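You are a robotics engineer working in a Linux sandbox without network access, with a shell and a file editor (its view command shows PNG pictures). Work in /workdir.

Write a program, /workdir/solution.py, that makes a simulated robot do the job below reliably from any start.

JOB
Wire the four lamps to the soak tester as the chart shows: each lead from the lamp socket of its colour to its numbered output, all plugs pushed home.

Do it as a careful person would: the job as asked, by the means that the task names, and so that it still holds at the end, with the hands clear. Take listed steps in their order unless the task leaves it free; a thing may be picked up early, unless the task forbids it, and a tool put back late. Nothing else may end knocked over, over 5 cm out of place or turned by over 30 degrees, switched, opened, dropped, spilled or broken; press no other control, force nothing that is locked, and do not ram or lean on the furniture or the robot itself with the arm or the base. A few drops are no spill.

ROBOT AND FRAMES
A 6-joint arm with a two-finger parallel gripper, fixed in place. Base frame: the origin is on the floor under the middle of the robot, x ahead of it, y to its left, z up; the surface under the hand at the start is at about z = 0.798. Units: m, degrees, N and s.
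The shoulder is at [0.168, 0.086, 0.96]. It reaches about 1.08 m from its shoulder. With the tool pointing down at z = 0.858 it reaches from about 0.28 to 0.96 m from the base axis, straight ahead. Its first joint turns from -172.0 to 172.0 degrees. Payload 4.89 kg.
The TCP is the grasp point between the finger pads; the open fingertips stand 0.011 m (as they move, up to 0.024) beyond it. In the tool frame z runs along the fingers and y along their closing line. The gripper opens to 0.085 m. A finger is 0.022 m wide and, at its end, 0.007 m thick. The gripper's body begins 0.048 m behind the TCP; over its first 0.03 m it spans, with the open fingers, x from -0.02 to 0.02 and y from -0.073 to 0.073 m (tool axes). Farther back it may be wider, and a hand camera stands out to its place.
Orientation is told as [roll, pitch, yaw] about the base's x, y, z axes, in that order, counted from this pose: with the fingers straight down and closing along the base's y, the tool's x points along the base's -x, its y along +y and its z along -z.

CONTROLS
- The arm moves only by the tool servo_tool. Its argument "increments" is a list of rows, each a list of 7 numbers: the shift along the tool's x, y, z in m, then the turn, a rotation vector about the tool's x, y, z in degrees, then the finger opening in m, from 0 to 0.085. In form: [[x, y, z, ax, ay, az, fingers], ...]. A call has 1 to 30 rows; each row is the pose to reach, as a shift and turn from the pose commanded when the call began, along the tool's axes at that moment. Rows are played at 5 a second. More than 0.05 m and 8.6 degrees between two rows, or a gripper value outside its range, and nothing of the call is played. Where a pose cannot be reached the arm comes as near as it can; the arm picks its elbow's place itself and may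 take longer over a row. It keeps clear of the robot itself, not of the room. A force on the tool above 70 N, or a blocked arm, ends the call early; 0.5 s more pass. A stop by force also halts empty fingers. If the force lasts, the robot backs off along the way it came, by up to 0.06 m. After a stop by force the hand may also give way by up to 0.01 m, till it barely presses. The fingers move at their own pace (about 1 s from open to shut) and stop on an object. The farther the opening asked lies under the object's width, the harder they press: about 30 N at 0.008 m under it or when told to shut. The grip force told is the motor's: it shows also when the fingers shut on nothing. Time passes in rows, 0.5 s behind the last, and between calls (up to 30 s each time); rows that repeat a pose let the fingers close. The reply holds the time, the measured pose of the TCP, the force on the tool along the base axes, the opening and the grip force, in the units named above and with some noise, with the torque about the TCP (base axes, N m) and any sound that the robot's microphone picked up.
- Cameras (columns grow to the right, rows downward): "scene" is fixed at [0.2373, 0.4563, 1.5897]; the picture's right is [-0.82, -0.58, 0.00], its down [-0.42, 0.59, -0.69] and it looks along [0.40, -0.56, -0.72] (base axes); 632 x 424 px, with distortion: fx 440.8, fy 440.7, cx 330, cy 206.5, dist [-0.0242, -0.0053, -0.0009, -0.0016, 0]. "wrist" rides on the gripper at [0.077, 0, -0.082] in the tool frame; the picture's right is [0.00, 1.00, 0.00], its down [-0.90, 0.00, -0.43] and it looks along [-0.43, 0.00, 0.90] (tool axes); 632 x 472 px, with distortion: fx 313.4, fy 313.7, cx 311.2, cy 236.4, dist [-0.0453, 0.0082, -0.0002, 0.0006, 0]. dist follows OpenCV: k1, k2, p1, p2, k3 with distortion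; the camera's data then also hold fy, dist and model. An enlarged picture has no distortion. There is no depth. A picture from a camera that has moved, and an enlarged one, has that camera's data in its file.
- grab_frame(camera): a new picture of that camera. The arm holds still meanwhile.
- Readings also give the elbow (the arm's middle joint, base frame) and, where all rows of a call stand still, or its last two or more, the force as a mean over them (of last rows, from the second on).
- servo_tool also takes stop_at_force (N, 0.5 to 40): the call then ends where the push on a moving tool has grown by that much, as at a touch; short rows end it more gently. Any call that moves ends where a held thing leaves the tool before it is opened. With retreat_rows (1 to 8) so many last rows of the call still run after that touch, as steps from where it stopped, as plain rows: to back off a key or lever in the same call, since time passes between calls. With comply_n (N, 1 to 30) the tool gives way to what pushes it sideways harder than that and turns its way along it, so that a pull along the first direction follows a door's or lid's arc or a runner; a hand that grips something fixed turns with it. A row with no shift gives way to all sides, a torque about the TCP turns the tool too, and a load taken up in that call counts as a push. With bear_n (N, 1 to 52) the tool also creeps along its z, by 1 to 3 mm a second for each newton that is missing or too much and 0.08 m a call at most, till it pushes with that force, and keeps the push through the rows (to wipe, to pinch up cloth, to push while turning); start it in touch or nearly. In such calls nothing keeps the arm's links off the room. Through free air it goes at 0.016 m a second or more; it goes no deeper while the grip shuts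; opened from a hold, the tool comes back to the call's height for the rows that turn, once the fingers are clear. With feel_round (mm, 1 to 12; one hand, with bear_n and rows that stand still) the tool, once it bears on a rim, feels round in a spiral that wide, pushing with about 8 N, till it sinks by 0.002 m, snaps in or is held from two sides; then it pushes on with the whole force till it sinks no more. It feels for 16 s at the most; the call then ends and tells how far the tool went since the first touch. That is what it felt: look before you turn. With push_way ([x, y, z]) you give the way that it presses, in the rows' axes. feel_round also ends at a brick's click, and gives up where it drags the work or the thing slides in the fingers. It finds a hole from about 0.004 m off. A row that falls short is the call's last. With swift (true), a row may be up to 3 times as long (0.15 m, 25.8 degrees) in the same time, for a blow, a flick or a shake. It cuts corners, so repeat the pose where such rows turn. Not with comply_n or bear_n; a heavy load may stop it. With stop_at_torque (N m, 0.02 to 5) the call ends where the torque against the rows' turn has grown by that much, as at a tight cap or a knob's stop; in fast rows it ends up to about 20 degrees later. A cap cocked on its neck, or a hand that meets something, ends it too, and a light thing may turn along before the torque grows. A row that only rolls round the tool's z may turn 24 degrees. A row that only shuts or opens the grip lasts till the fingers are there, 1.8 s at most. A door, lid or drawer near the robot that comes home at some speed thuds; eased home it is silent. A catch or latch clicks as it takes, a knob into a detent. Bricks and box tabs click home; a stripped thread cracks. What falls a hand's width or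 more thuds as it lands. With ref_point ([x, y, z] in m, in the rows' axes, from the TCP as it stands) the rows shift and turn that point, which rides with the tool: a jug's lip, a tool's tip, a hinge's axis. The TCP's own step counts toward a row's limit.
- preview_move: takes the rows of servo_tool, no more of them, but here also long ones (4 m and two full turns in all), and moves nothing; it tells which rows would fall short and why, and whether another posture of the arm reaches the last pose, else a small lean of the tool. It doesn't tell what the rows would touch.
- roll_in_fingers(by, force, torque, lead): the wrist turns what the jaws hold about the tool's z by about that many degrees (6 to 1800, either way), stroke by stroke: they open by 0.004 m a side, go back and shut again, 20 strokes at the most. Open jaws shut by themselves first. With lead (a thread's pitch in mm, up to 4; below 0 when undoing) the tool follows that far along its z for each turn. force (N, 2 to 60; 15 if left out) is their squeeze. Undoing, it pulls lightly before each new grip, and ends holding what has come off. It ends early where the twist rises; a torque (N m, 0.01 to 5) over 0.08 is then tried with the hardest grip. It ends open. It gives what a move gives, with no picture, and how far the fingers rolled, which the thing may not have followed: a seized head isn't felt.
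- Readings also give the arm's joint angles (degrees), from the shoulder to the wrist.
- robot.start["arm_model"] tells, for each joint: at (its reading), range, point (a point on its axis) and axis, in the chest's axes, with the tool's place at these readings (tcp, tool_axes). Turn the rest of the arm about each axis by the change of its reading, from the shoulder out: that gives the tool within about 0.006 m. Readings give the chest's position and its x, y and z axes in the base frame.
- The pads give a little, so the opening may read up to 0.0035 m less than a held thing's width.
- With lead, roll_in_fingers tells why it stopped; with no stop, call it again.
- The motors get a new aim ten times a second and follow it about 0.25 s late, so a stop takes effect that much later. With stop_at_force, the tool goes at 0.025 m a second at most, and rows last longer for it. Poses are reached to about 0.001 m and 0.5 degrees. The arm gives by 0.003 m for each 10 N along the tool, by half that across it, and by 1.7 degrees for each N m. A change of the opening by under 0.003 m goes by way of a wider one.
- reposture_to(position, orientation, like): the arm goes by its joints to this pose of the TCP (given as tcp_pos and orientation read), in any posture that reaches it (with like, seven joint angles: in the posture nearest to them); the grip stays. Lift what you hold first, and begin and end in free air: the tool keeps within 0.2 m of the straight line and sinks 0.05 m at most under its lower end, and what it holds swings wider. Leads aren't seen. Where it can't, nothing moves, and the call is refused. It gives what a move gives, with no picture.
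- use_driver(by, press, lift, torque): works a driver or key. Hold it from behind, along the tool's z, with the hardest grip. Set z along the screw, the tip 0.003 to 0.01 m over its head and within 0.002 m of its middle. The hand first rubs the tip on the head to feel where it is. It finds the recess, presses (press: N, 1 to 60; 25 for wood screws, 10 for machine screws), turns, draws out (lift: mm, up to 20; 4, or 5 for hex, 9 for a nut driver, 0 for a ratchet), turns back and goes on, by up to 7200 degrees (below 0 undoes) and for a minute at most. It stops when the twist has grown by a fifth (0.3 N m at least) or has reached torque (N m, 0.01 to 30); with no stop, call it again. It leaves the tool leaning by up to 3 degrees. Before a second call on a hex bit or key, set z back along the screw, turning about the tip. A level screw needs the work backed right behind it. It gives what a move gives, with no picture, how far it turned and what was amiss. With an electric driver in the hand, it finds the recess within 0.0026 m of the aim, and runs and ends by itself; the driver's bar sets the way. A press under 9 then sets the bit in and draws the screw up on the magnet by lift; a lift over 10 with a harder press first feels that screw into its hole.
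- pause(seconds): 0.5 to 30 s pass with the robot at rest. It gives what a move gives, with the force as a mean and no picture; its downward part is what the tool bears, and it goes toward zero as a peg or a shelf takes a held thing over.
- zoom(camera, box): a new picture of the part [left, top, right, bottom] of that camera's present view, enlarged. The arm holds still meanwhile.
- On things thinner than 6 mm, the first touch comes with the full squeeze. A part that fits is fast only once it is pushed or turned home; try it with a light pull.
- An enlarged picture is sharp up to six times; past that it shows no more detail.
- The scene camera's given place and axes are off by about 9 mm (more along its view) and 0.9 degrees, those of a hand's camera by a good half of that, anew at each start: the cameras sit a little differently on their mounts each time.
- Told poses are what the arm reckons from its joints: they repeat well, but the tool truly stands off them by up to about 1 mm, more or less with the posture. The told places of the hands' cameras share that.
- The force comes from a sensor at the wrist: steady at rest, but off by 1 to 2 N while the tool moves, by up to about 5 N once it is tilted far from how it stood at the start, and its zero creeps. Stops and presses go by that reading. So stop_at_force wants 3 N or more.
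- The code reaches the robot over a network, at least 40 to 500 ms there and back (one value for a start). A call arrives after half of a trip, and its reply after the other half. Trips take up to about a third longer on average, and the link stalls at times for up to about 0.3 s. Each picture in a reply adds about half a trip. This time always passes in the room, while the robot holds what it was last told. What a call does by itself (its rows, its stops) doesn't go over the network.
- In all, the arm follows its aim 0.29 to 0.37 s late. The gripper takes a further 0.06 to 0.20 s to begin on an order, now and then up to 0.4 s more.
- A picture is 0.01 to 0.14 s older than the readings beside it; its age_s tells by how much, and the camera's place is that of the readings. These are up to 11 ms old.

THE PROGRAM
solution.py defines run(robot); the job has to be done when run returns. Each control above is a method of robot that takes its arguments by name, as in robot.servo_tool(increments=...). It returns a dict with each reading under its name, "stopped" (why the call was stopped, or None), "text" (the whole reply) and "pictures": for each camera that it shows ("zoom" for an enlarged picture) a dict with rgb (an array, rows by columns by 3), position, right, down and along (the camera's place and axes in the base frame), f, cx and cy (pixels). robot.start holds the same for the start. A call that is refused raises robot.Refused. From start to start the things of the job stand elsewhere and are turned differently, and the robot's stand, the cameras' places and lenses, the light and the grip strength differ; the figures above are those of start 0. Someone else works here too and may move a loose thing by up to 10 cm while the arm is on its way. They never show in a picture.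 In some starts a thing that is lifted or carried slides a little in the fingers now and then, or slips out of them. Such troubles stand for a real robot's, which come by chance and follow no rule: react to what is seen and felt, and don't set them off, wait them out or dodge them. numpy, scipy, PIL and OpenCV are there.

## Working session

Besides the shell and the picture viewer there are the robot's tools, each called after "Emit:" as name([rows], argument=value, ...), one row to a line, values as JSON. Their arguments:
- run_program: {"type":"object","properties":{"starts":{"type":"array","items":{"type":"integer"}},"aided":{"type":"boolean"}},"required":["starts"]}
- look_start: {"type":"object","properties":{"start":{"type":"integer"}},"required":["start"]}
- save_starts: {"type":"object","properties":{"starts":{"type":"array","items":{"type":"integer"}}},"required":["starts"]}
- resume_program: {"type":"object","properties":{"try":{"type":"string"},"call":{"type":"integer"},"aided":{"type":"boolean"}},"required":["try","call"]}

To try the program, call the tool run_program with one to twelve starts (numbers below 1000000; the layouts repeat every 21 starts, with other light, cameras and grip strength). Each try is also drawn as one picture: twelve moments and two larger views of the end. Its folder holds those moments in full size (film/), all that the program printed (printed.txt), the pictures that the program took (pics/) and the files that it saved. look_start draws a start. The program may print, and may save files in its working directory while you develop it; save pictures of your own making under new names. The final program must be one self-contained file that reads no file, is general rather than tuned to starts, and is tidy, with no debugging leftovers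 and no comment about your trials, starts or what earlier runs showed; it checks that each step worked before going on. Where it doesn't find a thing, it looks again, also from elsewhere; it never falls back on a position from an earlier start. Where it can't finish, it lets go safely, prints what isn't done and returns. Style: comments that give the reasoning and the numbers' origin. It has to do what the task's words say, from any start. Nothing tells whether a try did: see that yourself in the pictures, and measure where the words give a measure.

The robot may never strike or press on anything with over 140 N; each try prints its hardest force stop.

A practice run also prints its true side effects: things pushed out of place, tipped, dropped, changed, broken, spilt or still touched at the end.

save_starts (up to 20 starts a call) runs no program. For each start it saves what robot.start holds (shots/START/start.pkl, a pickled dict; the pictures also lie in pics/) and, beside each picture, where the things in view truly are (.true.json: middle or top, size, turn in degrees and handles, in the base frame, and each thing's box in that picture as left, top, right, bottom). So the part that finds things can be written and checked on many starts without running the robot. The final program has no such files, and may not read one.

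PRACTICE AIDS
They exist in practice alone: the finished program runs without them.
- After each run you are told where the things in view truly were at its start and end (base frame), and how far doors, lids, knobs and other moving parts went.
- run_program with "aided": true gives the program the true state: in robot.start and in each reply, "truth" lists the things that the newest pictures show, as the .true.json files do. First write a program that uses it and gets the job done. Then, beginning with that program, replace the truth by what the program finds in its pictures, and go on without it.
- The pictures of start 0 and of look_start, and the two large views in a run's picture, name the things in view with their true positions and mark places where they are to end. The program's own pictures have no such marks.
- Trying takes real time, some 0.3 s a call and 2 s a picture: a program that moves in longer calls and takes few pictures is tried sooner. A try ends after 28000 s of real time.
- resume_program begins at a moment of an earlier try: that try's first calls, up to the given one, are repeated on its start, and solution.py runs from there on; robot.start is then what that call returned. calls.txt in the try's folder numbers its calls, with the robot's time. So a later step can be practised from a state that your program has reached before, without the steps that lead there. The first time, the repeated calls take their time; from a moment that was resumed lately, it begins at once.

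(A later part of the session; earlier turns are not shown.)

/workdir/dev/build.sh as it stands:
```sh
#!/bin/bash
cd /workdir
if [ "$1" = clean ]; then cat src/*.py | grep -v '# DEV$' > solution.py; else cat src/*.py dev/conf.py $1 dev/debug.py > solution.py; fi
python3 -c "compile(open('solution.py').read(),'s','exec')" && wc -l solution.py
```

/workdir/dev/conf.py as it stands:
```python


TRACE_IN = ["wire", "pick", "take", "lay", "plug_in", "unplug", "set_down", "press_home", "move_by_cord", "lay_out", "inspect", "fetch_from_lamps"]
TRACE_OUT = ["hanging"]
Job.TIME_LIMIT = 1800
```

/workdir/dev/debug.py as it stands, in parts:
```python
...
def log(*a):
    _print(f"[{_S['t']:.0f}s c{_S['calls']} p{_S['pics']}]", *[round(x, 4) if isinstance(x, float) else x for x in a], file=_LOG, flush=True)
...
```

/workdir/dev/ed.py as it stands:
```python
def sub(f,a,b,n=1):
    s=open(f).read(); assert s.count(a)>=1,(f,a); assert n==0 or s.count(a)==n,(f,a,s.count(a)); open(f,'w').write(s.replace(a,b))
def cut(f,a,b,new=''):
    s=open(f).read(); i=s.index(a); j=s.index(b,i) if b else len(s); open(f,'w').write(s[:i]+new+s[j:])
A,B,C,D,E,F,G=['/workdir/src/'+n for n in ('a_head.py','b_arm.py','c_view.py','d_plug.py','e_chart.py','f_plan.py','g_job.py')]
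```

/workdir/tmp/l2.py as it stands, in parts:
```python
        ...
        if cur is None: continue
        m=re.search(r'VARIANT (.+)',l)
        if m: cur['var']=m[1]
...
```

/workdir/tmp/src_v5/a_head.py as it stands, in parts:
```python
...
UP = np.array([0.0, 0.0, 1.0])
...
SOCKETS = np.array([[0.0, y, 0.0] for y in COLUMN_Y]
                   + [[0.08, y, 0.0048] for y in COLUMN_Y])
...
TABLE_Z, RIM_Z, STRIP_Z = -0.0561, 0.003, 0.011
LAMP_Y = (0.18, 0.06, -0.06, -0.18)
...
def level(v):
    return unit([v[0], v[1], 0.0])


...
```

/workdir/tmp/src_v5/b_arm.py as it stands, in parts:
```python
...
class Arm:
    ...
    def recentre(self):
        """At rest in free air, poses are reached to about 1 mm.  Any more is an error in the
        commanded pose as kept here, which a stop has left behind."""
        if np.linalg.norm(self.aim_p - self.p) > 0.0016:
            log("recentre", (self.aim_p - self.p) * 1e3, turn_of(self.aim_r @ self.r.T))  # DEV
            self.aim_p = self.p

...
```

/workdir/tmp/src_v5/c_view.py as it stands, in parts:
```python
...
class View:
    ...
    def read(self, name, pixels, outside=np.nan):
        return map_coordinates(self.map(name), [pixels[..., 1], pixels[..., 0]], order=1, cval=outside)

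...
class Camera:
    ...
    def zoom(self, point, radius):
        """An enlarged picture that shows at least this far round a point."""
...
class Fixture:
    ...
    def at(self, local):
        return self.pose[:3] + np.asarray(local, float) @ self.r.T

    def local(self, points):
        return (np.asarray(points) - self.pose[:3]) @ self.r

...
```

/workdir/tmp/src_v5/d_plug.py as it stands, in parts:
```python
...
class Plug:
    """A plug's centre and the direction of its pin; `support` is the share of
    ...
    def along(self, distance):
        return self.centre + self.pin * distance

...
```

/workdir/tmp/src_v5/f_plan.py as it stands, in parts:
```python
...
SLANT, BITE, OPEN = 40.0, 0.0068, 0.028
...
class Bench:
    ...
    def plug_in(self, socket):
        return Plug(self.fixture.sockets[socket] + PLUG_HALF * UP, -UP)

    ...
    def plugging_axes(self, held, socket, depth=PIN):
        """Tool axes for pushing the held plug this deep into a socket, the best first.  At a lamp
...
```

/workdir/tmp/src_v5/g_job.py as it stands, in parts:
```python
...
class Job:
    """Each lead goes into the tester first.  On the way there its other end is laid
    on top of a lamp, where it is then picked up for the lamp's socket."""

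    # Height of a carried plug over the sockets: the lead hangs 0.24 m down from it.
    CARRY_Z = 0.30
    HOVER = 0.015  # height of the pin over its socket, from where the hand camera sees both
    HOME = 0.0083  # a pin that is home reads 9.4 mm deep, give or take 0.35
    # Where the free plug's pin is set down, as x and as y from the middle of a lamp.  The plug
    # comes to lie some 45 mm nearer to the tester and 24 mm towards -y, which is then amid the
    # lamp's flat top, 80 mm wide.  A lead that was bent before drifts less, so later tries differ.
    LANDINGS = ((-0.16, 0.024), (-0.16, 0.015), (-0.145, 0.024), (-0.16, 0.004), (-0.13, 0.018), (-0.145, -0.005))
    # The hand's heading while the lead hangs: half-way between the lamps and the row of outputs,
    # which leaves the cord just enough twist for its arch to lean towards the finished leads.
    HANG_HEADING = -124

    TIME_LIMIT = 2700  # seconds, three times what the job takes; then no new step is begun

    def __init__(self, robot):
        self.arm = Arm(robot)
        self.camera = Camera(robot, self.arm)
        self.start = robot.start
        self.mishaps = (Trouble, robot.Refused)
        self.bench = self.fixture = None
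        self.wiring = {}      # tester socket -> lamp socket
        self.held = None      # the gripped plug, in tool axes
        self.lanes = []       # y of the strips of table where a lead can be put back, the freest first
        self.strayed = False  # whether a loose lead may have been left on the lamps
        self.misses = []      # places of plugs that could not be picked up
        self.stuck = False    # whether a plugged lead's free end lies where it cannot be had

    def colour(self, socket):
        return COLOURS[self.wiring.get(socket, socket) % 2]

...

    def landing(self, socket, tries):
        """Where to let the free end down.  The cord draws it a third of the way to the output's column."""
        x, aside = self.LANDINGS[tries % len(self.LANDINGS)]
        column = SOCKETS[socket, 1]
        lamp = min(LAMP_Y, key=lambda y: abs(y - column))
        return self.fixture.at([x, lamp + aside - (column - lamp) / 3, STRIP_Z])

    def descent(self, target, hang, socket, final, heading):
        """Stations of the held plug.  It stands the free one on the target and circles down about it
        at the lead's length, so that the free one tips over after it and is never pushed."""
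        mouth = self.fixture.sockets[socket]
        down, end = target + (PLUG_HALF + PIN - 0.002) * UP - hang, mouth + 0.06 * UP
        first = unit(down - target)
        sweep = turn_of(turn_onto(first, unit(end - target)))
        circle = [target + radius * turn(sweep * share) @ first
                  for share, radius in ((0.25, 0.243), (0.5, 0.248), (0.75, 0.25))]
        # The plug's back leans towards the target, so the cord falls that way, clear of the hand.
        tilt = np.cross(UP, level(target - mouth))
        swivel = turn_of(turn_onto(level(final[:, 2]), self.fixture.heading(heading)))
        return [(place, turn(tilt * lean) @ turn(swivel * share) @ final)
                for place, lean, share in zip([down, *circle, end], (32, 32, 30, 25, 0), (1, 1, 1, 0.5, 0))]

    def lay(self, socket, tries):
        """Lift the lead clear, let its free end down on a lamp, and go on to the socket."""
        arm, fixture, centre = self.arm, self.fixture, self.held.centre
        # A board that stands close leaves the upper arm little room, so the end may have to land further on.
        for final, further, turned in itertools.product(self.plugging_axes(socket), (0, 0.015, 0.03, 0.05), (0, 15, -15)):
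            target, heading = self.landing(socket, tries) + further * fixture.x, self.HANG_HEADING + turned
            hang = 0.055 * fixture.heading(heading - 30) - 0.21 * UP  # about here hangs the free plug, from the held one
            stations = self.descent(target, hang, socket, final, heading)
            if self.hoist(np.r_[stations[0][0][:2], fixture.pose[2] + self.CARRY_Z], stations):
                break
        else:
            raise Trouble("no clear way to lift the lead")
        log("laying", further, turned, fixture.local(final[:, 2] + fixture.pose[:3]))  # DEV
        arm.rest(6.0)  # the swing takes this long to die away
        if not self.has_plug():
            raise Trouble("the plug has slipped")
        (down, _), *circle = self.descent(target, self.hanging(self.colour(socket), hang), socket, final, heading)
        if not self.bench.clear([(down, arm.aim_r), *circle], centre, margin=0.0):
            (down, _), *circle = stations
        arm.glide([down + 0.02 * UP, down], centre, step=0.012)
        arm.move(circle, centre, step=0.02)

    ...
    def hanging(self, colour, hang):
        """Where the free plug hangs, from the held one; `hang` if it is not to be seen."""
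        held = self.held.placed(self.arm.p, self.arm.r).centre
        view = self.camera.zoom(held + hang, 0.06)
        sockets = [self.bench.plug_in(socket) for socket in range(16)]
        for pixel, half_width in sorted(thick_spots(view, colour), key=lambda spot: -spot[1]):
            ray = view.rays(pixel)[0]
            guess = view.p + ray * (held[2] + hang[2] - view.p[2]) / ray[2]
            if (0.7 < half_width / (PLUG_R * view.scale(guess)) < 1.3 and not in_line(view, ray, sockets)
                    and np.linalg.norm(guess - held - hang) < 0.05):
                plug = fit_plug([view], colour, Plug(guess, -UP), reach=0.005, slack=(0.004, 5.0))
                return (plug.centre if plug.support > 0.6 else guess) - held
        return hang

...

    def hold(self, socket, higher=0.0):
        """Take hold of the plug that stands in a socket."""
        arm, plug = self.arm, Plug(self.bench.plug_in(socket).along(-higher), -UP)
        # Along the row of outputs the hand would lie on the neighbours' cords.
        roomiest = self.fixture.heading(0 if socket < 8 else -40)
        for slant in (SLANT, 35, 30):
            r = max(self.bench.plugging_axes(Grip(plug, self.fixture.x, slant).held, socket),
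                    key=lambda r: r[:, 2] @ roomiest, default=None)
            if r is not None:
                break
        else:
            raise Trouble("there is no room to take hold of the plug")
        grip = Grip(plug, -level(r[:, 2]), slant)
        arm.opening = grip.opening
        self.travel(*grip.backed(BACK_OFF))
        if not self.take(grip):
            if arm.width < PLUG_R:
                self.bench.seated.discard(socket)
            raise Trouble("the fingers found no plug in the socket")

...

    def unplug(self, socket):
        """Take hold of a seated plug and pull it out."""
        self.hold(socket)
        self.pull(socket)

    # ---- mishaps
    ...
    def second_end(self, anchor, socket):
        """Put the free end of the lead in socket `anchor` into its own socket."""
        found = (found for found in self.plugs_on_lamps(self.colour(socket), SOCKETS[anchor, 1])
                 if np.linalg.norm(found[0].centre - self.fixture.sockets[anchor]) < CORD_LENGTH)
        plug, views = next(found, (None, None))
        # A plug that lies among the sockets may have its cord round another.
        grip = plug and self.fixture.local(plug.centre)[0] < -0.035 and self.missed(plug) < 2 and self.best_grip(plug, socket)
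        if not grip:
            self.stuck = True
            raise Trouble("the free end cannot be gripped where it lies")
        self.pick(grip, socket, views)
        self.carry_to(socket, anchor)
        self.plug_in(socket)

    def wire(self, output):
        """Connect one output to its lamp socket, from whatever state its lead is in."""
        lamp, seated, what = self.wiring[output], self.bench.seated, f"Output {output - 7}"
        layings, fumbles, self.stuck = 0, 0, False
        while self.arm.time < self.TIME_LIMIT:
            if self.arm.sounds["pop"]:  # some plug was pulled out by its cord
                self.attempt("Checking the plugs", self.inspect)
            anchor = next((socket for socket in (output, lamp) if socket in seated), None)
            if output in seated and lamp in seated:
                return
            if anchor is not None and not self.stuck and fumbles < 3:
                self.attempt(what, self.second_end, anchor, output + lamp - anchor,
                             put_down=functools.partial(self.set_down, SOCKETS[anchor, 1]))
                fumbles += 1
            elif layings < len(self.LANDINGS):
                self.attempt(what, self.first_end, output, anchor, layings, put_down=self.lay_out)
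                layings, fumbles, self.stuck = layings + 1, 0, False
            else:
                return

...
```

```bash
cd /workdir; cat > tmp/e40.py <<'E'
exec(open('/workdir/dev/ed.py').read())
cut(G,"    # Where the free plug's pin is set down","    TIME_LIMIT =",'''    # Where the free plug's pin is set down, as x and as y from the middle of a lamp.  The plug
    # comes to lie some 45 mm nearer to the tester and 20 mm towards -y, which is then amid the
    # lamp's flat top, 80 mm wide.  A lead that was bent before drifts less, so later tries differ.
    LANDINGS = ((-0.16, 0.018), (-0.16, 0.012), (-0.145, 0.012), (-0.16, 0.0), (-0.13, 0.018), (-0.145, -0.01))
    # The hand's heading while the lead hangs: half-way between the lamps and the row of outputs,
    # which leaves the cord just enough twist for its arch to lean towards the finished leads.
    HANG_HEADINGS = (-124, -109, -139)

''')
sub(G,'''        self.stuck = False    # whether a plugged lead's free end lies where it cannot be had
''','''        self.stuck = False    # whether a plugged lead's free end lies where it cannot be had
        self.leftward = False  # whether the last lead's free end tended towards +y
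''')
cut(G,"    def landing(self","    def descent(",'''    def lamp_before(self, socket):
        """The y of the lamp that stands in the socket's column."""
        return min(LAMP_Y, key=lambda y: abs(y - SOCKETS[socket, 1]))

    def landing(self, socket, tries):
        """Where to let the free end down.  The cord draws it a fifth of the way to the output's column."""
        (x, aside), lamp = self.LANDINGS[tries % len(self.LANDINGS)], self.lamp_before(socket)
        return self.fixture.at([x, lamp + aside - (SOCKETS[socket, 1] - lamp) / 5, STRIP_Z])

''')
sub(G,'''        for final, further, turned in itertools.product(self.plugging_axes(socket), (0, 0.015, 0.03, 0.05), (0, 15, -15)):
            target, heading = self.landing(socket, tries) + further * fixture.x, self.HANG_HEADING + turned
''','''        for final, further, heading in itertools.product(
                self.plugging_axes(socket), (0, 0.015, 0.03, 0.05), self.HANG_HEADINGS):
            target = self.landing(socket, tries) + further * fixture.x
''')
sub(G,'log("laying", further, turned,','log("laying", further, heading,')
sub(G,'''        (down, _), *circle = self.descent(target, self.hanging(self.colour(socket), hang), socket, final, heading)
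''','''        hang = self.hanging(self.colour(socket), hang)
        self.leftward = hang @ fixture.y > 0.005
        (down, _), *circle = self.descent(target, hang, socket, final, heading)
''')
sub(G,"view = self.camera.zoom(held + hang, 0.06)","view = self.camera.zoom(held + hang, 0.09)")
sub(G,"np.linalg.norm(guess - held - hang) < 0.05):","np.linalg.norm(guess - held - hang) < 0.09):")
cut(G,"    def hold(self, socket","        for slant in (SLANT, 35, 30):",'''    def hold(self, socket, higher=0.0, heading=-40):
        """Take hold of the plug that stands in a socket.  At the tester, the fingers point as nearly
        along `heading` as they can; along the row of outputs they might lie on a neighbour's cord."""
        arm, plug = self.arm, Plug(self.bench.plug_in(socket).along(-higher), -UP)
        wanted = self.fixture.heading(0 if socket < 8 else heading)
''')
sub(G,"key=lambda r: r[:, 2] @ roomiest","key=lambda r: level(r[:, 2]) @ wanted")
sub(G,'''    def unplug(self, socket):
        """Take hold of a seated plug and pull it out."""
        self.hold(socket)
''','''    def unplug(self, socket):
        """Take hold of a seated plug and pull it out.  The cord keeps a bend that draws the free end
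        aside, so the new grip is turned from the usual -68 degrees, against that drift."""
        self.hold(socket, heading=-84 if self.leftward else -40)
''')
sub(G,'''        plug, views = next(found, (None, None))
''','''        plug, views = next(found, (None, None))
        if plug:
            self.leftward = self.fixture.local(plug.centre)[1] > self.lamp_before(anchor) + 0.02
''')
sub(G,"elif layings < len(self.LANDINGS):","elif layings < 2 * len(self.LANDINGS):")
sub(B,"> 0.0016:","> 0.002:")
E
python3 tmp/e40.py
cat > dev/e19.py <<'E'

_lay0 = Job.lay
_rng = np.random.default_rng()
def _lay(self, socket, tries):
    self.HANG_HEADINGS, self.LANDINGS = Job.HANG_HEADINGS, Job.LANDINGS
    name = "re"
    if tries == 0:
        a, b = _rng.integers(2, size=2)
        if a: self.HANG_HEADINGS = (-152, -138, -124, -109)
        if b: self.LANDINGS = ((-0.138, 0.016),) + Job.LANDINGS[1:]
        name = f"h{self.HANG_HEADINGS[0]}x{self.LANDINGS[0][0]}"
    log("VARIANT", name, self.leftward)
    return _lay0(self, socket, tries)
Job.lay = _lay
E
cat > dev/e20.py <<'E'
Job.TIME_LIMIT = 150
E
cat dev/e19.py dev/e20.py > tmp/ee.py; dev/build.sh tmp/ee.py; sed -i 's/VARIANT (.+)/VARIANT (\\S+)/' tmp/l2.py; grep -n VARIANT tmp/l2.py
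```

```text
1937 solution.py
13:        m=re.search(r'VARIANT (\S+)',l)
```

Emit:
run_program(starts=[21], aided=true)

```text
start 21: the program ran to its end; ended at 174 s after 106 calls; force stops 0; side effects: none; picture: runs/029_start21/film.png
truly, at the start (base frame, m): orange test lead middle [0.624, 0.036, 0.743]; orange plug middle [0.477, 0.023, 0.747], turned -79.0 degrees; orange plug middle [0.77, 0.027, 0.747], turned -95.0 degrees; blue test lead middle [0.605, -0.558, 0.743]; blue plug middle [0.458, -0.551, 0.747], turned -93.0 degrees; blue plug middle [0.751, -0.565, 0.747], turned -95.0 degrees; orange test lead middle [0.532, 0.064, 0.743]; orange plug middle [0.388, 0.059, 0.747], turned -87.0 degrees; orange plug middle [0.676, 0.066, 0.747], turned -89.0 degrees; blue test lead middle [0.663, -0.628, 0.743]; blue plug middle [0.52, -0.61, 0.747], turned -97.0 degrees; blue plug middle [0.806, -0.644, 0.747], turned -95.0 degrees; orange test lead middle [0.54, 0.122, 0.743]; orange plug middle [0.394, 0.115, 0.747], turned -88.0 degrees; orange plug middle [0.687, 0.127, 0.747], turned -88.0 degrees; blue test lead middle [0.571, -0.627, 0.745]
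truly, at the end (base frame, m): orange test lead middle [0.63, -0.476, 0.848]; orange plug middle [0.675, -0.47, 0.813], turned -162.0 degrees; orange plug middle [0.595, -0.41, 0.808], turned 137.0 degrees; blue test lead middle [0.606, -0.558, 0.743]; blue plug middle [0.459, -0.552, 0.748], turned -94.0 degrees; blue plug middle [0.752, -0.565, 0.748], turned -94.0 degrees; orange test lead middle [0.532, 0.064, 0.743]; orange plug middle [0.388, 0.059, 0.747], turned -87.0 degrees; orange plug middle [0.676, 0.066, 0.747], turned -89.0 degrees; blue test lead middle [0.663, -0.628, 0.743]; blue plug middle [0.52, -0.61, 0.747], turned -97.0 degrees; blue plug middle [0.806, -0.644, 0.747], turned -95.0 degrees; orange test lead middle [0.54, 0.122, 0.743]; orange plug middle [0.394, 0.115, 0.747], turned -88.0 degrees; orange plug middle [0.687, 0.127, 0.747], turned -88.0 degrees; blue test lead middle [0.571, -0.627, 0.745]
Not done: lamp D, blue lead, to output 6.
```

```bash
cd /workdir; cat runs/029_start21/log.txt | cut -c1-150 | sed -n 4,24p; dev/build.sh dev/e19.py; rm -rf tmp/src_v6; cp -r src tmp/src_v6
```

```text
[23s c19 p7] table [('Plug(c=[-0.117  0.284 -0.049] pin=[-0.984 -0.179  0.   ] s=0.00)', 0.0), ('Plug(c=[ 0.177  0.286 -0.049] pin=[ 0.905 -0.425  0. 
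[23s c19 p7] > pick Grip(c=[-0.117  0.284 -0.049] pin=[-0.984 -0.179  0.   ] cost=0.0 held=[-3.129  0.    22.501] 40) 15
[29s c22 p8] pick sees Plug(c=[-0.116  0.284 -0.049] pin=[-0.983 -0.186  0.   ] s=0.98) ['TRUE c=[-0.117  0.283 -0.049] yaw=11 tilt=90']
[29s c22 p8] > take Grip(c=[-0.116  0.284 -0.049] pin=[-0.983 -0.186  0.   ] cost=0.0 held=[-3.129 -0.    22.501] 40)
[35s c25 p8] closed 0.0147 [1.24 0.35 1.49]
[35s c25 p8] > lay 15 0
[35s c25 p8] VARIANT h-124x-0.138 False
[46s c29 p8] laying 0 -124 [ 0.322 -0.558 -0.765]
[53s c31 p9] < hanging [-0.049 -0.033 -0.215]
[62s c34 p9] > plug_in 15
[64s c36 p10] held: slide -0.6 depth 0.9 y -0.2 tilt -0.6
[64s c36 p10] ring [-0.272 -0.327]
[67s c38 p10] push 4.5 [ 0.285  0.125 -2.701] [ 0.97 -0.82  3.17]
[69s c39 p10] push 7.0 [ 0.45   0.298 -3.771] [-0.61  0.45  5.1 ]
[70s c40 p10] SOUND heard: snap
[70s c40 p10] push 15.5 [ 0.393  0.176 -9.411] [-0.67  0.18  9.67]
[72s c41 p10] push 10.4 [ 0.407  0.278 -9.431] [ 1.17 -0.46  1.47]
[79s c47 p11] top []
[79s c47 p11] PRINT Output 8: the free end cannot be gripped where it lies.
[84s c51 p11] > unplug 15
[87s c53 p11] > take Grip(c=[ 0.08  -0.21   0.018] pin=[ 0.  0. -1.] cost=0.0 held=[-3.129 -0.    22.501] 40)
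1936 solution.py
```

Emit:
run_program(starts=[21,23,24,27,29,33,35,36,38,39,40,51], aided=true)

```text
start 21: the program ran to its end; ended at 982 s after 575 calls; force stops 0; side effects: none; picture: runs/030_start21/film.png
truly, at the start (base frame, m): orange test lead middle [0.624, 0.036, 0.743]; orange plug middle [0.477, 0.023, 0.747], turned -79.0 degrees; orange plug middle [0.77, 0.027, 0.747], turned -95.0 degrees; blue test lead middle [0.605, -0.558, 0.743]; blue plug middle [0.458, -0.551, 0.747], turned -93.0 degrees; blue plug middle [0.751, -0.565, 0.747], turned -95.0 degrees; orange test lead middle [0.532, 0.064, 0.743]; orange plug middle [0.388, 0.059, 0.747], turned -87.0 degrees; orange plug middle [0.676, 0.066, 0.747], turned -89.0 degrees; blue test lead middle [0.663, -0.628, 0.743]; blue plug middle [0.52, -0.61, 0.747], turned -97.0 degrees; blue plug middle [0.806, -0.644, 0.747], turned -95.0 degrees; orange test lead middle [0.54, 0.122, 0.743]; orange plug middle [0.394, 0.115, 0.747], turned -88.0 degrees; orange plug middle [0.687, 0.127, 0.747], turned -88.0 degrees; blue test lead middle [0.571, -0.627, 0.745]
truly, at the end (base frame, m): orange test lead middle [0.634, -0.477, 0.841]; orange plug middle [0.675, -0.47, 0.813], turned -162.0 degrees; orange plug middle [0.595, -0.41, 0.808], turned 156.0 degrees; blue test lead middle [0.633, -0.418, 0.856]; blue plug middle [0.675, -0.41, 0.813], turned -154.0 degrees; blue plug middle [0.595, -0.35, 0.808], turned 122.0 degrees; orange test lead middle [0.655, -0.287, 0.871]; orange plug middle [0.675, -0.23, 0.813], turned -158.0 degrees; orange plug middle [0.595, -0.29, 0.808], turned 136.0 degrees; blue test lead middle [0.63, -0.297, 0.842]; blue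 plug middle [0.595, -0.23, 0.808], turned -83.0 degrees; blue plug middle [0.675, -0.29, 0.813], turned 32.0 degrees; orange test lead middle [0.631, -0.136, 0.852]; orange plug middle [0.675, -0.17, 0.813], turned -142.0 degrees; orange plug middle [0.595, -0.05, 0.808], turned 116.0 degrees; blue test lead middle [0.653, -0.426, 0.875]
All eight leads are plugged in as the chart shows.

start 23: the program ran to its end; ended at 809 s after 531 calls; force stops 0; side effects: none; picture: runs/030_start23/film.png
truly, at the start (base frame, m): orange test lead middle [0.526, 0.175, 0.743]; orange plug middle [0.379, 0.182, 0.747], turned -92.0 degrees; orange plug middle [0.673, 0.173, 0.747], turned -90.0 degrees; blue test lead middle [0.634, -0.42, 0.743]; blue plug middle [0.487, -0.416, 0.747], turned -91.0 degrees; blue plug middle [0.78, -0.422, 0.747], turned -91.0 degrees; orange test lead middle [0.602, 0.204, 0.743]; orange plug middle [0.462, 0.236, 0.747], turned -103.0 degrees; orange plug middle [0.742, 0.172, 0.747], turned -105.0 degrees; blue test lead middle [0.625, -0.472, 0.743]; blue plug middle [0.483, -0.457, 0.747], turned -96.0 degrees; blue plug middle [0.768, -0.486, 0.747], turned -96.0 degrees; orange test lead middle [0.532, 0.253, 0.743]; orange plug middle [0.386, 0.239, 0.747], turned -85.0 degrees; orange plug middle [0.678, 0.265, 0.747], turned -85.0 degrees; blue test lead middle [0.553, -0.484, 0.743]
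truly, at the end (base frame, m): orange test lead middle [0.628, 0.012, 0.851]; orange plug middle [0.675, -0.02, 0.814], turned -150.0 degrees; orange plug middle [0.595, 0.1, 0.808], turned 127.0 degrees; blue test lead middle [0.635, -0.266, 0.859]; blue plug middle [0.675, -0.26, 0.813], turned -159.0 degrees; blue plug middle [0.595, -0.2, 0.808], turned 136.0 degrees; orange test lead middle [0.649, -0.138, 0.874]; orange plug middle [0.675, -0.08, 0.813], turned -151.0 degrees; orange plug middle [0.595, -0.14, 0.808], turned 115.0 degrees; blue test lead middle [0.634, -0.146, 0.862]; blue plug middle [0.675, -0.14, 0.813], turned -149.0 degrees; blue plug middle [0.595, -0.08, 0.808], turned 94.0 degrees; orange test lead middle [0.64, -0.321, 0.852]; orange plug middle [0.675, -0.32, 0.813], turned -140.0 degrees; orange plug middle [0.595, -0.26, 0.808], turned 153.0 degrees; blue test lead middle [0.657, -0.274, 0.869]
All eight leads are plugged in as the chart shows.

start 24: the program ran to its end; ended at 1056 s after 611 calls; force stops 0; side effects: none; picture: runs/030_start24/film.png
truly, at the start (base frame, m): orange test lead middle [0.499, 0.125, 0.743]; orange plug middle [0.352, 0.119, 0.747], turned -88.0 degrees; orange plug middle [0.645, 0.129, 0.747], turned -88.0 degrees; blue test lead middle [0.509, -0.45, 0.743]; blue plug middle [0.362, -0.452, 0.747], turned -89.0 degrees; blue plug middle [0.656, -0.447, 0.747], turned -89.0 degrees; orange test lead middle [0.517, 0.182, 0.743]; orange plug middle [0.374, 0.192, 0.747], turned -93.0 degrees; orange plug middle [0.661, 0.174, 0.747], turned -93.0 degrees; blue test lead middle [0.507, -0.501, 0.743]; blue plug middle [0.363, -0.5, 0.747], turned -90.0 degrees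; blue plug middle [0.651, -0.5, 0.747], turned -90.0 degrees; orange test lead middle [0.567, 0.256, 0.743]; orange plug middle [0.43, 0.307, 0.747], turned -109.0 degrees; orange plug middle [0.706, 0.214, 0.747], turned -101.0 degrees; blue test lead middle [0.487, -0.549, 0.743]
truly, at the end (base frame, m): orange test lead middle [0.614, -0.064, 0.854]; orange plug middle [0.545, -0.07, 0.808], turned 24.0 degrees; orange plug middle [0.625, -0.01, 0.813], turned 26.0 degrees; blue test lead middle [0.604, -0.332, 0.871]; blue plug middle [0.625, -0.25, 0.813], turned -145.0 degrees; blue plug middle [0.545, -0.37, 0.808], turned 89.0 degrees; orange test lead middle [0.578, -0.375, 0.85]; orange plug middle [0.625, -0.37, 0.813], turned -178.0 degrees; orange plug middle [0.545, -0.31, 0.808], turned 141.0 degrees; blue test lead middle [0.581, -0.318, 0.858]; blue plug middle [0.546, -0.25, 0.809], turned -95.0 degrees; blue plug middle [0.625, -0.311, 0.813], turned 39.0 degrees; orange test lead middle [0.576, -0.037, 0.848]; orange plug middle [0.625, -0.07, 0.813], turned -162.0 degrees; orange plug middle [0.545, 0.05, 0.808], turned 100.0 degrees; blue test lead middle [0.586, -0.198, 0.855]
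All eight leads are plugged in as the chart shows.

start 27: the program ran to its end; ended at 1006 s after 609 calls; force stops 0; side effects: none; picture: runs/030_start27/film.png
truly, at the start (base frame, m): orange test lead middle [0.665, 0.234, 0.743]; orange plug middle [0.518, 0.23, 0.747], turned -89.0 degrees; orange plug middle [0.812, 0.237, 0.747], turned -89.0 degrees; blue test lead middle [0.676, -0.365, 0.743]; blue plug middle [0.53, -0.365, 0.747], turned -90.0 degrees; blue plug middle [0.823, -0.363, 0.747], turned -90.0 degrees; orange test lead middle [0.757, 0.269, 0.743]; orange plug middle [0.617, 0.3, 0.747], turned -102.0 degrees; orange plug middle [0.897, 0.238, 0.747], turned -103.0 degrees; blue test lead middle [0.692, -0.401, 0.743]; blue plug middle [0.548, -0.403, 0.747], turned -89.0 degrees; blue plug middle [0.836, -0.397, 0.747], turned -89.0 degrees; orange test lead middle [0.662, 0.312, 0.743]; orange plug middle [0.516, 0.319, 0.747], turned -93.0 degrees; orange plug middle [0.809, 0.303, 0.747], turned -93.0 degrees; blue test lead middle [0.742, -0.466, 0.743]
truly, at the end (base frame, m): orange test lead middle [0.731, -0.277, 0.847]; orange plug middle [0.775, -0.27, 0.813], turned -160.0 degrees; orange plug middle [0.695, -0.21, 0.808], turned 132.0 degrees; blue test lead middle [0.738, -0.218, 0.857]; blue plug middle [0.775, -0.21, 0.813], turned -149.0 degrees; blue plug middle [0.696, -0.151, 0.809], turned 131.0 degrees; orange test lead middle [0.738, -0.086, 0.878]; orange plug middle [0.775, -0.03, 0.813], turned 173.0 degrees; orange plug middle [0.695, -0.09, 0.808], turned 119.0 degrees; blue test lead middle [0.745, -0.228, 0.874]; blue plug middle [0.695, -0.27, 0.808], turned -120.0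 degrees; blue plug middle [0.775, -0.149, 0.814], turned 31.0 degrees; orange test lead middle [0.726, 0.063, 0.852]; orange plug middle [0.775, 0.03, 0.813], turned -154.0 degrees; orange plug middle [0.695, 0.15, 0.808], turned 101.0 degrees; blue test lead middle [0.735, -0.097, 0.857]
All eight leads are plugged in as the chart shows.

start 29: the program ran to its end; ended at 915 s after 562 calls; force stops 0; side effects: none; picture: runs/030_start29/film.png
truly, at the start (base frame, m): orange test lead middle [0.641, 0.111, 0.743]; orange plug middle [0.494, 0.104, 0.747], turned -88.0 degrees; orange plug middle [0.787, 0.117, 0.747], turned -89.0 degrees; blue test lead middle [0.679, -0.492, 0.743]; blue plug middle [0.533, -0.499, 0.747], turned -87.0 degrees; blue plug middle [0.826, -0.483, 0.747], turned -87.0 degrees; orange test lead middle [0.564, 0.113, 0.745]; orange plug middle [0.422, 0.13, 0.747], turned -93.0 degrees; orange plug middle [0.698, 0.066, 0.747], turned -114.0 degrees; blue test lead middle [0.604, -0.547, 0.743]; blue plug middle [0.463, -0.551, 0.747], turned -77.0 degrees; blue plug middle [0.736, -0.595, 0.747], turned -121.0 degrees; orange test lead middle [0.658, 0.204, 0.743]; orange plug middle [0.516, 0.17, 0.747], turned -82.0 degrees; orange plug middle [0.8, 0.243, 0.747], turned -76.0 degrees; blue test lead middle [0.538, -0.589, 0.743]
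truly, at the end (base frame, m): orange test lead middle [0.642, -0.239, 0.877]; orange plug middle [0.675, -0.18, 0.813], turned -163.0 degrees; orange plug middle [0.595, -0.24, 0.808], turned 116.0 degrees; blue test lead middle [0.629, -0.369, 0.854]; blue plug middle [0.675, -0.36, 0.813], turned -169.0 degrees; blue plug middle [0.595, -0.3, 0.808], turned 112.0 degrees; orange test lead middle [0.631, -0.427, 0.846]; orange plug middle [0.675, -0.42, 0.813], turned -124.0 degrees; orange plug middle [0.595, -0.36, 0.808], turned 103.0 degrees; blue test lead middle [0.658, -0.379, 0.868]; blue plug middle [0.675, -0.3, 0.813], turned -150.0 degrees; blue plug middle [0.595, -0.42, 0.808], turned 104.0 degrees; orange test lead middle [0.632, -0.085, 0.853]; orange plug middle [0.675, -0.12, 0.813], turned -143.0 degrees; orange plug middle [0.595, 0.0, 0.808], turned 141.0 degrees; blue test lead middle [0.636, -0.246, 0.851]
All eight leads are plugged in as the chart shows.

start 33: the program ran to its end; ended at 1862 s after 1093 calls; force stops 2, the hardest at 70 N; side effects: none; picture: runs/030_start33/film.png
truly, at the start (base frame, m): orange test lead middle [0.634, 0.15, 0.743]; orange plug middle [0.489, 0.126, 0.747], turned -81.0 degrees; orange plug middle [0.779, 0.173, 0.747], turned -81.0 degrees; blue test lead middle [0.654, -0.458, 0.743]; blue plug middle [0.509, -0.444, 0.747], turned -100.0 degrees; blue plug middle [0.8, -0.465, 0.747], turned -95.0 degrees; orange test lead middle [0.53, 0.163, 0.743]; orange plug middle [0.387, 0.147, 0.747], turned -83.0 degrees; orange plug middle [0.673, 0.18, 0.747], turned -83.0 degrees; blue test lead middle [0.534, -0.486, 0.743]; blue plug middle [0.392, -0.467, 0.748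], turned -99.0 degrees; blue plug middle [0.677, -0.503, 0.748], turned -97.0 degrees; orange test lead middle [0.537, 0.228, 0.743]; orange plug middle [0.391, 0.217, 0.747], turned -86.0 degrees; orange plug middle [0.684, 0.237, 0.747], turned -86.0 degrees; blue test lead middle [0.613, -0.534, 0.743]
truly, at the end (base frame, m): orange test lead middle [0.617, -0.07, 0.801]; orange plug middle [0.672, -0.193, 0.808], turned -21.0 degrees; orange plug middle [0.578, 0.066, 0.802], turned -1.0 degrees; blue test lead middle [0.656, -0.46, 0.743]; blue plug middle [0.51, -0.463, 0.747], turned -92.0 degrees; blue plug middle [0.802, -0.447, 0.748], turned -83.0 degrees; orange test lead middle [0.531, 0.162, 0.743]; orange plug middle [0.389, 0.145, 0.748], turned -82.0 degrees; orange plug middle [0.674, 0.18, 0.747], turned -81.0 degrees; blue test lead middle [0.515, -0.489, 0.743]; blue plug middle [0.371, -0.477, 0.748], turned -94.0 degrees; blue plug middle [0.658, -0.504, 0.747], turned -95.0 degrees; orange test lead middle [0.535, 0.227, 0.743]; orange plug middle [0.389, 0.217, 0.747], turned -87.0 degrees; orange plug middle [0.682, 0.237, 0.748], turned -87.0 degrees; blue test lead middle [0.62, -0.535, 0.743]
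Not done: lamp D, blue lead, to output 6.

start 35: the program ran to its end; ended at 1007 s after 620 calls; force stops 0; side effects: none; picture: runs/030_start35/film.png
truly, at the start (base frame, m): orange test lead middle [0.582, 0.193, 0.743]; orange plug middle [0.436, 0.179, 0.747], turned -85.0 degrees; orange plug middle [0.728, 0.206, 0.747], turned -85.0 degrees; blue test lead middle [0.514, -0.396, 0.743]; blue plug middle [0.368, -0.396, 0.747], turned -90.0 degrees; blue plug middle [0.661, -0.395, 0.747], turned -90.0 degrees; orange test lead middle [0.596, 0.254, 0.743]; orange plug middle [0.454, 0.232, 0.747], turned -81.0 degrees; orange plug middle [0.738, 0.277, 0.747], turned -81.0 degrees; blue test lead middle [0.503, -0.448, 0.743]; blue plug middle [0.36, -0.443, 0.747], turned -92.0 degrees; blue plug middle [0.647, -0.451, 0.747], turned -92.0 degrees; orange test lead middle [0.501, 0.291, 0.743]; orange plug middle [0.354, 0.291, 0.747], turned -90.0 degrees; orange plug middle [0.647, 0.291, 0.747], turned -90.0 degrees; blue test lead middle [0.624, -0.525, 0.743]
truly, at the end (base frame, m): orange test lead middle [0.581, -0.328, 0.848]; orange plug middle [0.625, -0.32, 0.813], turned -162.0 degrees; orange plug middle [0.545, -0.26, 0.808], turned 131.0 degrees; blue test lead middle [0.606, -0.282, 0.871]; blue plug middle [0.625, -0.2, 0.813], turned -149.0 degrees; blue plug middle [0.546, -0.32, 0.809], turned 103.0 degrees; orange test lead middle [0.595, -0.139, 0.875]; orange plug middle [0.625, -0.08, 0.813], turned -178.0 degrees; orange plug middle [0.546, -0.14, 0.809], turned 125.0 degrees; blue test lead middle [0.583, -0.267, 0.857]; blue plug middle [0.625, -0.26, 0.813], turned -160.0 degrees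; blue plug middle [0.546, -0.2, 0.808], turned 124.0 degrees; orange test lead middle [0.577, 0.013, 0.851]; orange plug middle [0.625, -0.02, 0.813], turned -161.0 degrees; orange plug middle [0.545, 0.1, 0.808], turned 106.0 degrees; blue test lead middle [0.591, -0.145, 0.855]
All eight leads are plugged in as the chart shows.

start 36: the program ran to its end; ended at 873 s after 552 calls; force stops 0; side effects: none; picture: runs/030_start36/film.png
truly, at the start (base frame, m): orange test lead middle [0.629, 0.075, 0.743]; orange plug middle [0.482, 0.079, 0.747], turned -92.0 degrees; orange plug middle [0.775, 0.069, 0.747], turned -92.0 degrees; blue test lead middle [0.703, -0.534, 0.743]; blue plug middle [0.56, -0.5, 0.747], turned -103.0 degrees; blue plug middle [0.846, -0.565, 0.747], turned -103.0 degrees; orange test lead middle [0.709, 0.119, 0.743]; orange plug middle [0.566, 0.11, 0.747], turned -86.0 degrees; orange plug middle [0.853, 0.129, 0.747], turned -86.0 degrees; blue test lead middle [0.586, -0.541, 0.743]; blue plug middle [0.442, -0.534, 0.747], turned -92.0 degrees; blue plug middle [0.729, -0.545, 0.747], turned -92.0 degrees; orange test lead middle [0.646, 0.222, 0.745]; orange plug middle [0.511, 0.165, 0.747], turned -66.0 degrees; orange plug middle [0.783, 0.275, 0.747], turned -74.0 degrees; blue test lead middle [0.589, -0.586, 0.743]
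truly, at the end (base frame, m): orange test lead middle [0.681, -0.088, 0.849]; orange plug middle [0.725, -0.12, 0.813], turned -143.0 degrees; orange plug middle [0.645, 0.0, 0.808], turned 132.0 degrees; blue test lead middle [0.68, -0.25, 0.854]; blue plug middle [0.725, -0.24, 0.813], turned -148.0 degrees; blue plug middle [0.645, -0.18, 0.808], turned 75.0 degrees; orange test lead middle [0.677, -0.426, 0.85]; orange plug middle [0.725, -0.42, 0.813], turned -178.0 degrees; orange plug middle [0.645, -0.36, 0.808], turned 136.0 degrees; blue test lead middle [0.701, -0.379, 0.872]; blue plug middle [0.725, -0.3, 0.813], turned -158.0 degrees; blue plug middle [0.645, -0.42, 0.808], turned 98.0 degrees; orange test lead middle [0.707, -0.235, 0.864]; orange plug middle [0.725, -0.18, 0.813], turned -177.0 degrees; orange plug middle [0.646, -0.24, 0.808], turned 173.0 degrees; blue test lead middle [0.686, -0.366, 0.859]
All eight leads are plugged in as the chart shows.

start 38: the program ran to its end; ended at 784 s after 525 calls; force stops 0; side effects: none; picture: runs/030_start38/film.png
truly, at the start (base frame, m): orange test lead middle [0.631, 0.233, 0.743]; orange plug middle [0.485, 0.229, 0.747], turned -89.0 degrees; orange plug middle [0.778, 0.236, 0.747], turned -89.0 degrees; blue test lead middle [0.671, -0.338, 0.743]; blue plug middle [0.526, -0.357, 0.747], turned -82.0 degrees; blue plug middle [0.817, -0.317, 0.747], turned -82.0 degrees; orange test lead middle [0.625, 0.273, 0.743]; orange plug middle [0.481, 0.276, 0.747], turned -91.0 degrees; orange plug middle [0.768, 0.273, 0.747], turned -91.0 degrees; blue test lead middle [0.604, -0.392, 0.743]; blue plug middle [0.461, -0.404, 0.747], turned -85.0 degrees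; blue plug middle [0.747, -0.377, 0.747], turned -85.0 degrees; orange test lead middle [0.582, 0.33, 0.743]; orange plug middle [0.436, 0.318, 0.747], turned -86.0 degrees; orange plug middle [0.728, 0.34, 0.747], turned -86.0 degrees; blue test lead middle [0.582, -0.444, 0.743]
truly, at the end (base frame, m): orange test lead middle [0.702, -0.089, 0.873]; orange plug middle [0.725, -0.03, 0.813], turned -150.0 degrees; orange plug middle [0.645, -0.09, 0.808], turned 122.0 degrees; blue test lead middle [0.704, -0.23, 0.872]; blue plug middle [0.725, -0.15, 0.813], turned -160.0 degrees; blue plug middle [0.645, -0.27, 0.808], turned 105.0 degrees; orange test lead middle [0.683, -0.275, 0.851]; orange plug middle [0.725, -0.27, 0.813], turned -159.0 degrees; orange plug middle [0.645, -0.21, 0.808], turned 145.0 degrees; blue test lead middle [0.68, -0.216, 0.86]; blue plug middle [0.725, -0.21, 0.814], turned -157.0 degrees; blue plug middle [0.645, -0.15, 0.808], turned 116.0 degrees; orange test lead middle [0.679, 0.065, 0.855]; orange plug middle [0.725, 0.03, 0.813], turned -143.0 degrees; orange plug middle [0.644, 0.15, 0.809], turned 115.0 degrees; blue test lead middle [0.685, -0.096, 0.853]
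All eight leads are plugged in as the chart shows.

start 39: the program ran to its end; ended at 976 s after 615 calls; force stops 0; side effects: none; picture: runs/030_start39/film.png
truly, at the start (base frame, m): orange test lead middle [0.68, 0.158, 0.743]; orange plug middle [0.536, 0.131, 0.747], turned -80.0 degrees; orange plug middle [0.824, 0.183, 0.747], turned -80.0 degrees; blue test lead middle [0.629, -0.477, 0.743]; blue plug middle [0.484, -0.459, 0.747], turned -97.0 degrees; blue plug middle [0.775, -0.494, 0.747], turned -97.0 degrees; orange test lead middle [0.593, 0.155, 0.745]; orange plug middle [0.449, 0.158, 0.747], turned -91.0 degrees; orange plug middle [0.735, 0.136, 0.747], turned -99.0 degrees; blue test lead middle [0.533, -0.506, 0.743]; blue plug middle [0.389, -0.501, 0.747], turned -92.0 degrees; blue plug middle [0.677, -0.509, 0.747], turned -92.0 degrees; orange test lead middle [0.603, 0.213, 0.743]; orange plug middle [0.458, 0.236, 0.747], turned -99.0 degrees; orange plug middle [0.747, 0.188, 0.747], turned -99.0 degrees; blue test lead middle [0.575, -0.556, 0.743]
truly, at the end (base frame, m): orange test lead middle [0.647, -0.192, 0.874]; orange plug middle [0.675, -0.13, 0.813], turned -178.0 degrees; orange plug middle [0.596, -0.19, 0.808], turned 129.0 degrees; blue test lead middle [0.632, -0.318, 0.86]; blue plug middle [0.675, -0.31, 0.813], turned -155.0 degrees; blue plug middle [0.595, -0.25, 0.808], turned 106.0 degrees; orange test lead middle [0.631, -0.377, 0.848]; orange plug middle [0.675, -0.37, 0.813], turned -125.0 degrees; orange plug middle [0.595, -0.31, 0.808], turned 96.0 degrees; blue test lead middle [0.655, -0.328, 0.871]; blue plug middle [0.675, -0.25, 0.813], turned -159.0 degrees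; blue plug middle [0.595, -0.37, 0.808], turned 113.0 degrees; orange test lead middle [0.626, -0.036, 0.853]; orange plug middle [0.675, -0.07, 0.813], turned -162.0 degrees; orange plug middle [0.595, 0.05, 0.808], turned 92.0 degrees; blue test lead middle [0.635, -0.197, 0.857]
All eight leads are plugged in as the chart shows.

start 40: the program ran to its end; ended at 833 s after 506 calls; force stops 0; side effects: none; picture: runs/030_start40/film.png
truly, at the start (base frame, m): orange test lead middle [0.623, 0.086, 0.744]; orange plug middle [0.476, 0.074, 0.747], turned -86.0 degrees; orange plug middle [0.768, 0.107, 0.748], turned -77.0 degrees; blue test lead middle [0.624, -0.505, 0.743]; blue plug middle [0.478, -0.502, 0.747], turned -91.0 degrees; blue plug middle [0.771, -0.507, 0.747], turned -91.0 degrees; orange test lead middle [0.699, 0.102, 0.743]; orange plug middle [0.564, 0.152, 0.747], turned -109.0 degrees; orange plug middle [0.835, 0.056, 0.747], turned -108.0 degrees; blue test lead middle [0.7, -0.541, 0.743]; blue plug middle [0.557, -0.552, 0.747], turned -85.0 degrees; blue plug middle [0.843, -0.528, 0.747], turned -85.0 degrees; orange test lead middle [0.634, 0.19, 0.743]; orange plug middle [0.488, 0.188, 0.747], turned -89.0 degrees; orange plug middle [0.781, 0.192, 0.747], turned -89.0 degrees; blue test lead middle [0.674, -0.589, 0.743]
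truly, at the end (base frame, m): orange test lead middle [0.688, -0.425, 0.848]; orange plug middle [0.725, -0.42, 0.813], turned -142.0 degrees; orange plug middle [0.645, -0.36, 0.808], turned 147.0 degrees; blue test lead middle [0.706, -0.381, 0.871]; blue plug middle [0.725, -0.3, 0.813], turned -159.0 degrees; blue plug middle [0.645, -0.42, 0.808], turned 102.0 degrees; orange test lead middle [0.686, -0.235, 0.879]; orange plug middle [0.725, -0.18, 0.813], turned -172.0 degrees; orange plug middle [0.645, -0.24, 0.808], turned 105.0 degrees; blue test lead middle [0.678, -0.367, 0.86]; blue plug middle [0.645, -0.3, 0.808], turned -98.0 degrees; blue plug middle [0.725, -0.36, 0.813], turned 37.0 degrees; orange test lead middle [0.682, -0.085, 0.857]; orange plug middle [0.725, -0.12, 0.813], turned -142.0 degrees; orange plug middle [0.645, 0.0, 0.808], turned 105.0 degrees; blue test lead middle [0.686, -0.246, 0.856]
All eight leads are plugged in as the chart shows.

start 51: the program ran to its end; ended at 980 s after 642 calls; force stops 0; side effects: none; picture: runs/030_start51/film.png
truly, at the start (base frame, m): orange test lead middle [0.558, -0.279, 0.743]; orange plug middle [0.455, -0.175, 0.747], turned -136.0 degrees; orange plug middle [0.66, -0.385, 0.747], turned -136.0 degrees; blue test lead middle [0.133, -0.709, 0.743]; blue plug middle [0.026, -0.609, 0.747], turned -133.0 degrees; blue plug middle [0.241, -0.809, 0.747], turned -133.0 degrees; orange test lead middle [0.589, -0.254, 0.743]; orange plug middle [0.491, -0.149, 0.747], turned -137.0 degrees; orange plug middle [0.689, -0.358, 0.747], turned -137.0 degrees; blue test lead middle [0.179, -0.797, 0.743]; blue plug middle [0.082, -0.69, 0.747], turned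 -137.0 degrees; blue plug middle [0.277, -0.902, 0.747], turned -137.0 degrees; orange test lead middle [0.708, -0.315, 0.743]; orange plug middle [0.613, -0.202, 0.747], turned -140.0 degrees; orange plug middle [0.801, -0.428, 0.747], turned -140.0 degrees; blue test lead middle [0.105, -0.795, 0.743]
truly, at the end (base frame, m): orange test lead middle [0.249, -0.713, 0.849]; orange plug middle [0.287, -0.739, 0.813], turned 152.0 degrees; orange plug middle [0.273, -0.64, 0.809], turned 77.0 degrees; blue test lead middle [0.293, -0.672, 0.848]; blue plug middle [0.329, -0.696, 0.813], turned 163.0 degrees; blue plug middle [0.315, -0.597, 0.808], turned 86.0 degrees; orange test lead middle [0.39, -0.587, 0.876]; orange plug middle [0.456, -0.569, 0.813], turned 137.0 degrees; orange plug middle [0.358, -0.556, 0.809], turned 57.0 degrees; blue test lead middle [0.3, -0.693, 0.872]; blue plug middle [0.372, -0.653, 0.814], turned 156.0 degrees; blue plug middle [0.23, -0.682, 0.808], turned 61.0 degrees; orange test lead middle [0.49, -0.508, 0.872]; orange plug middle [0.541, -0.484, 0.813], turned 160.0 degrees; orange plug middle [0.442, -0.47, 0.808], turned 88.0 degrees; blue test lead middle [0.384, -0.59, 0.853]
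All eight leads are plugged in as the chart shows.
```

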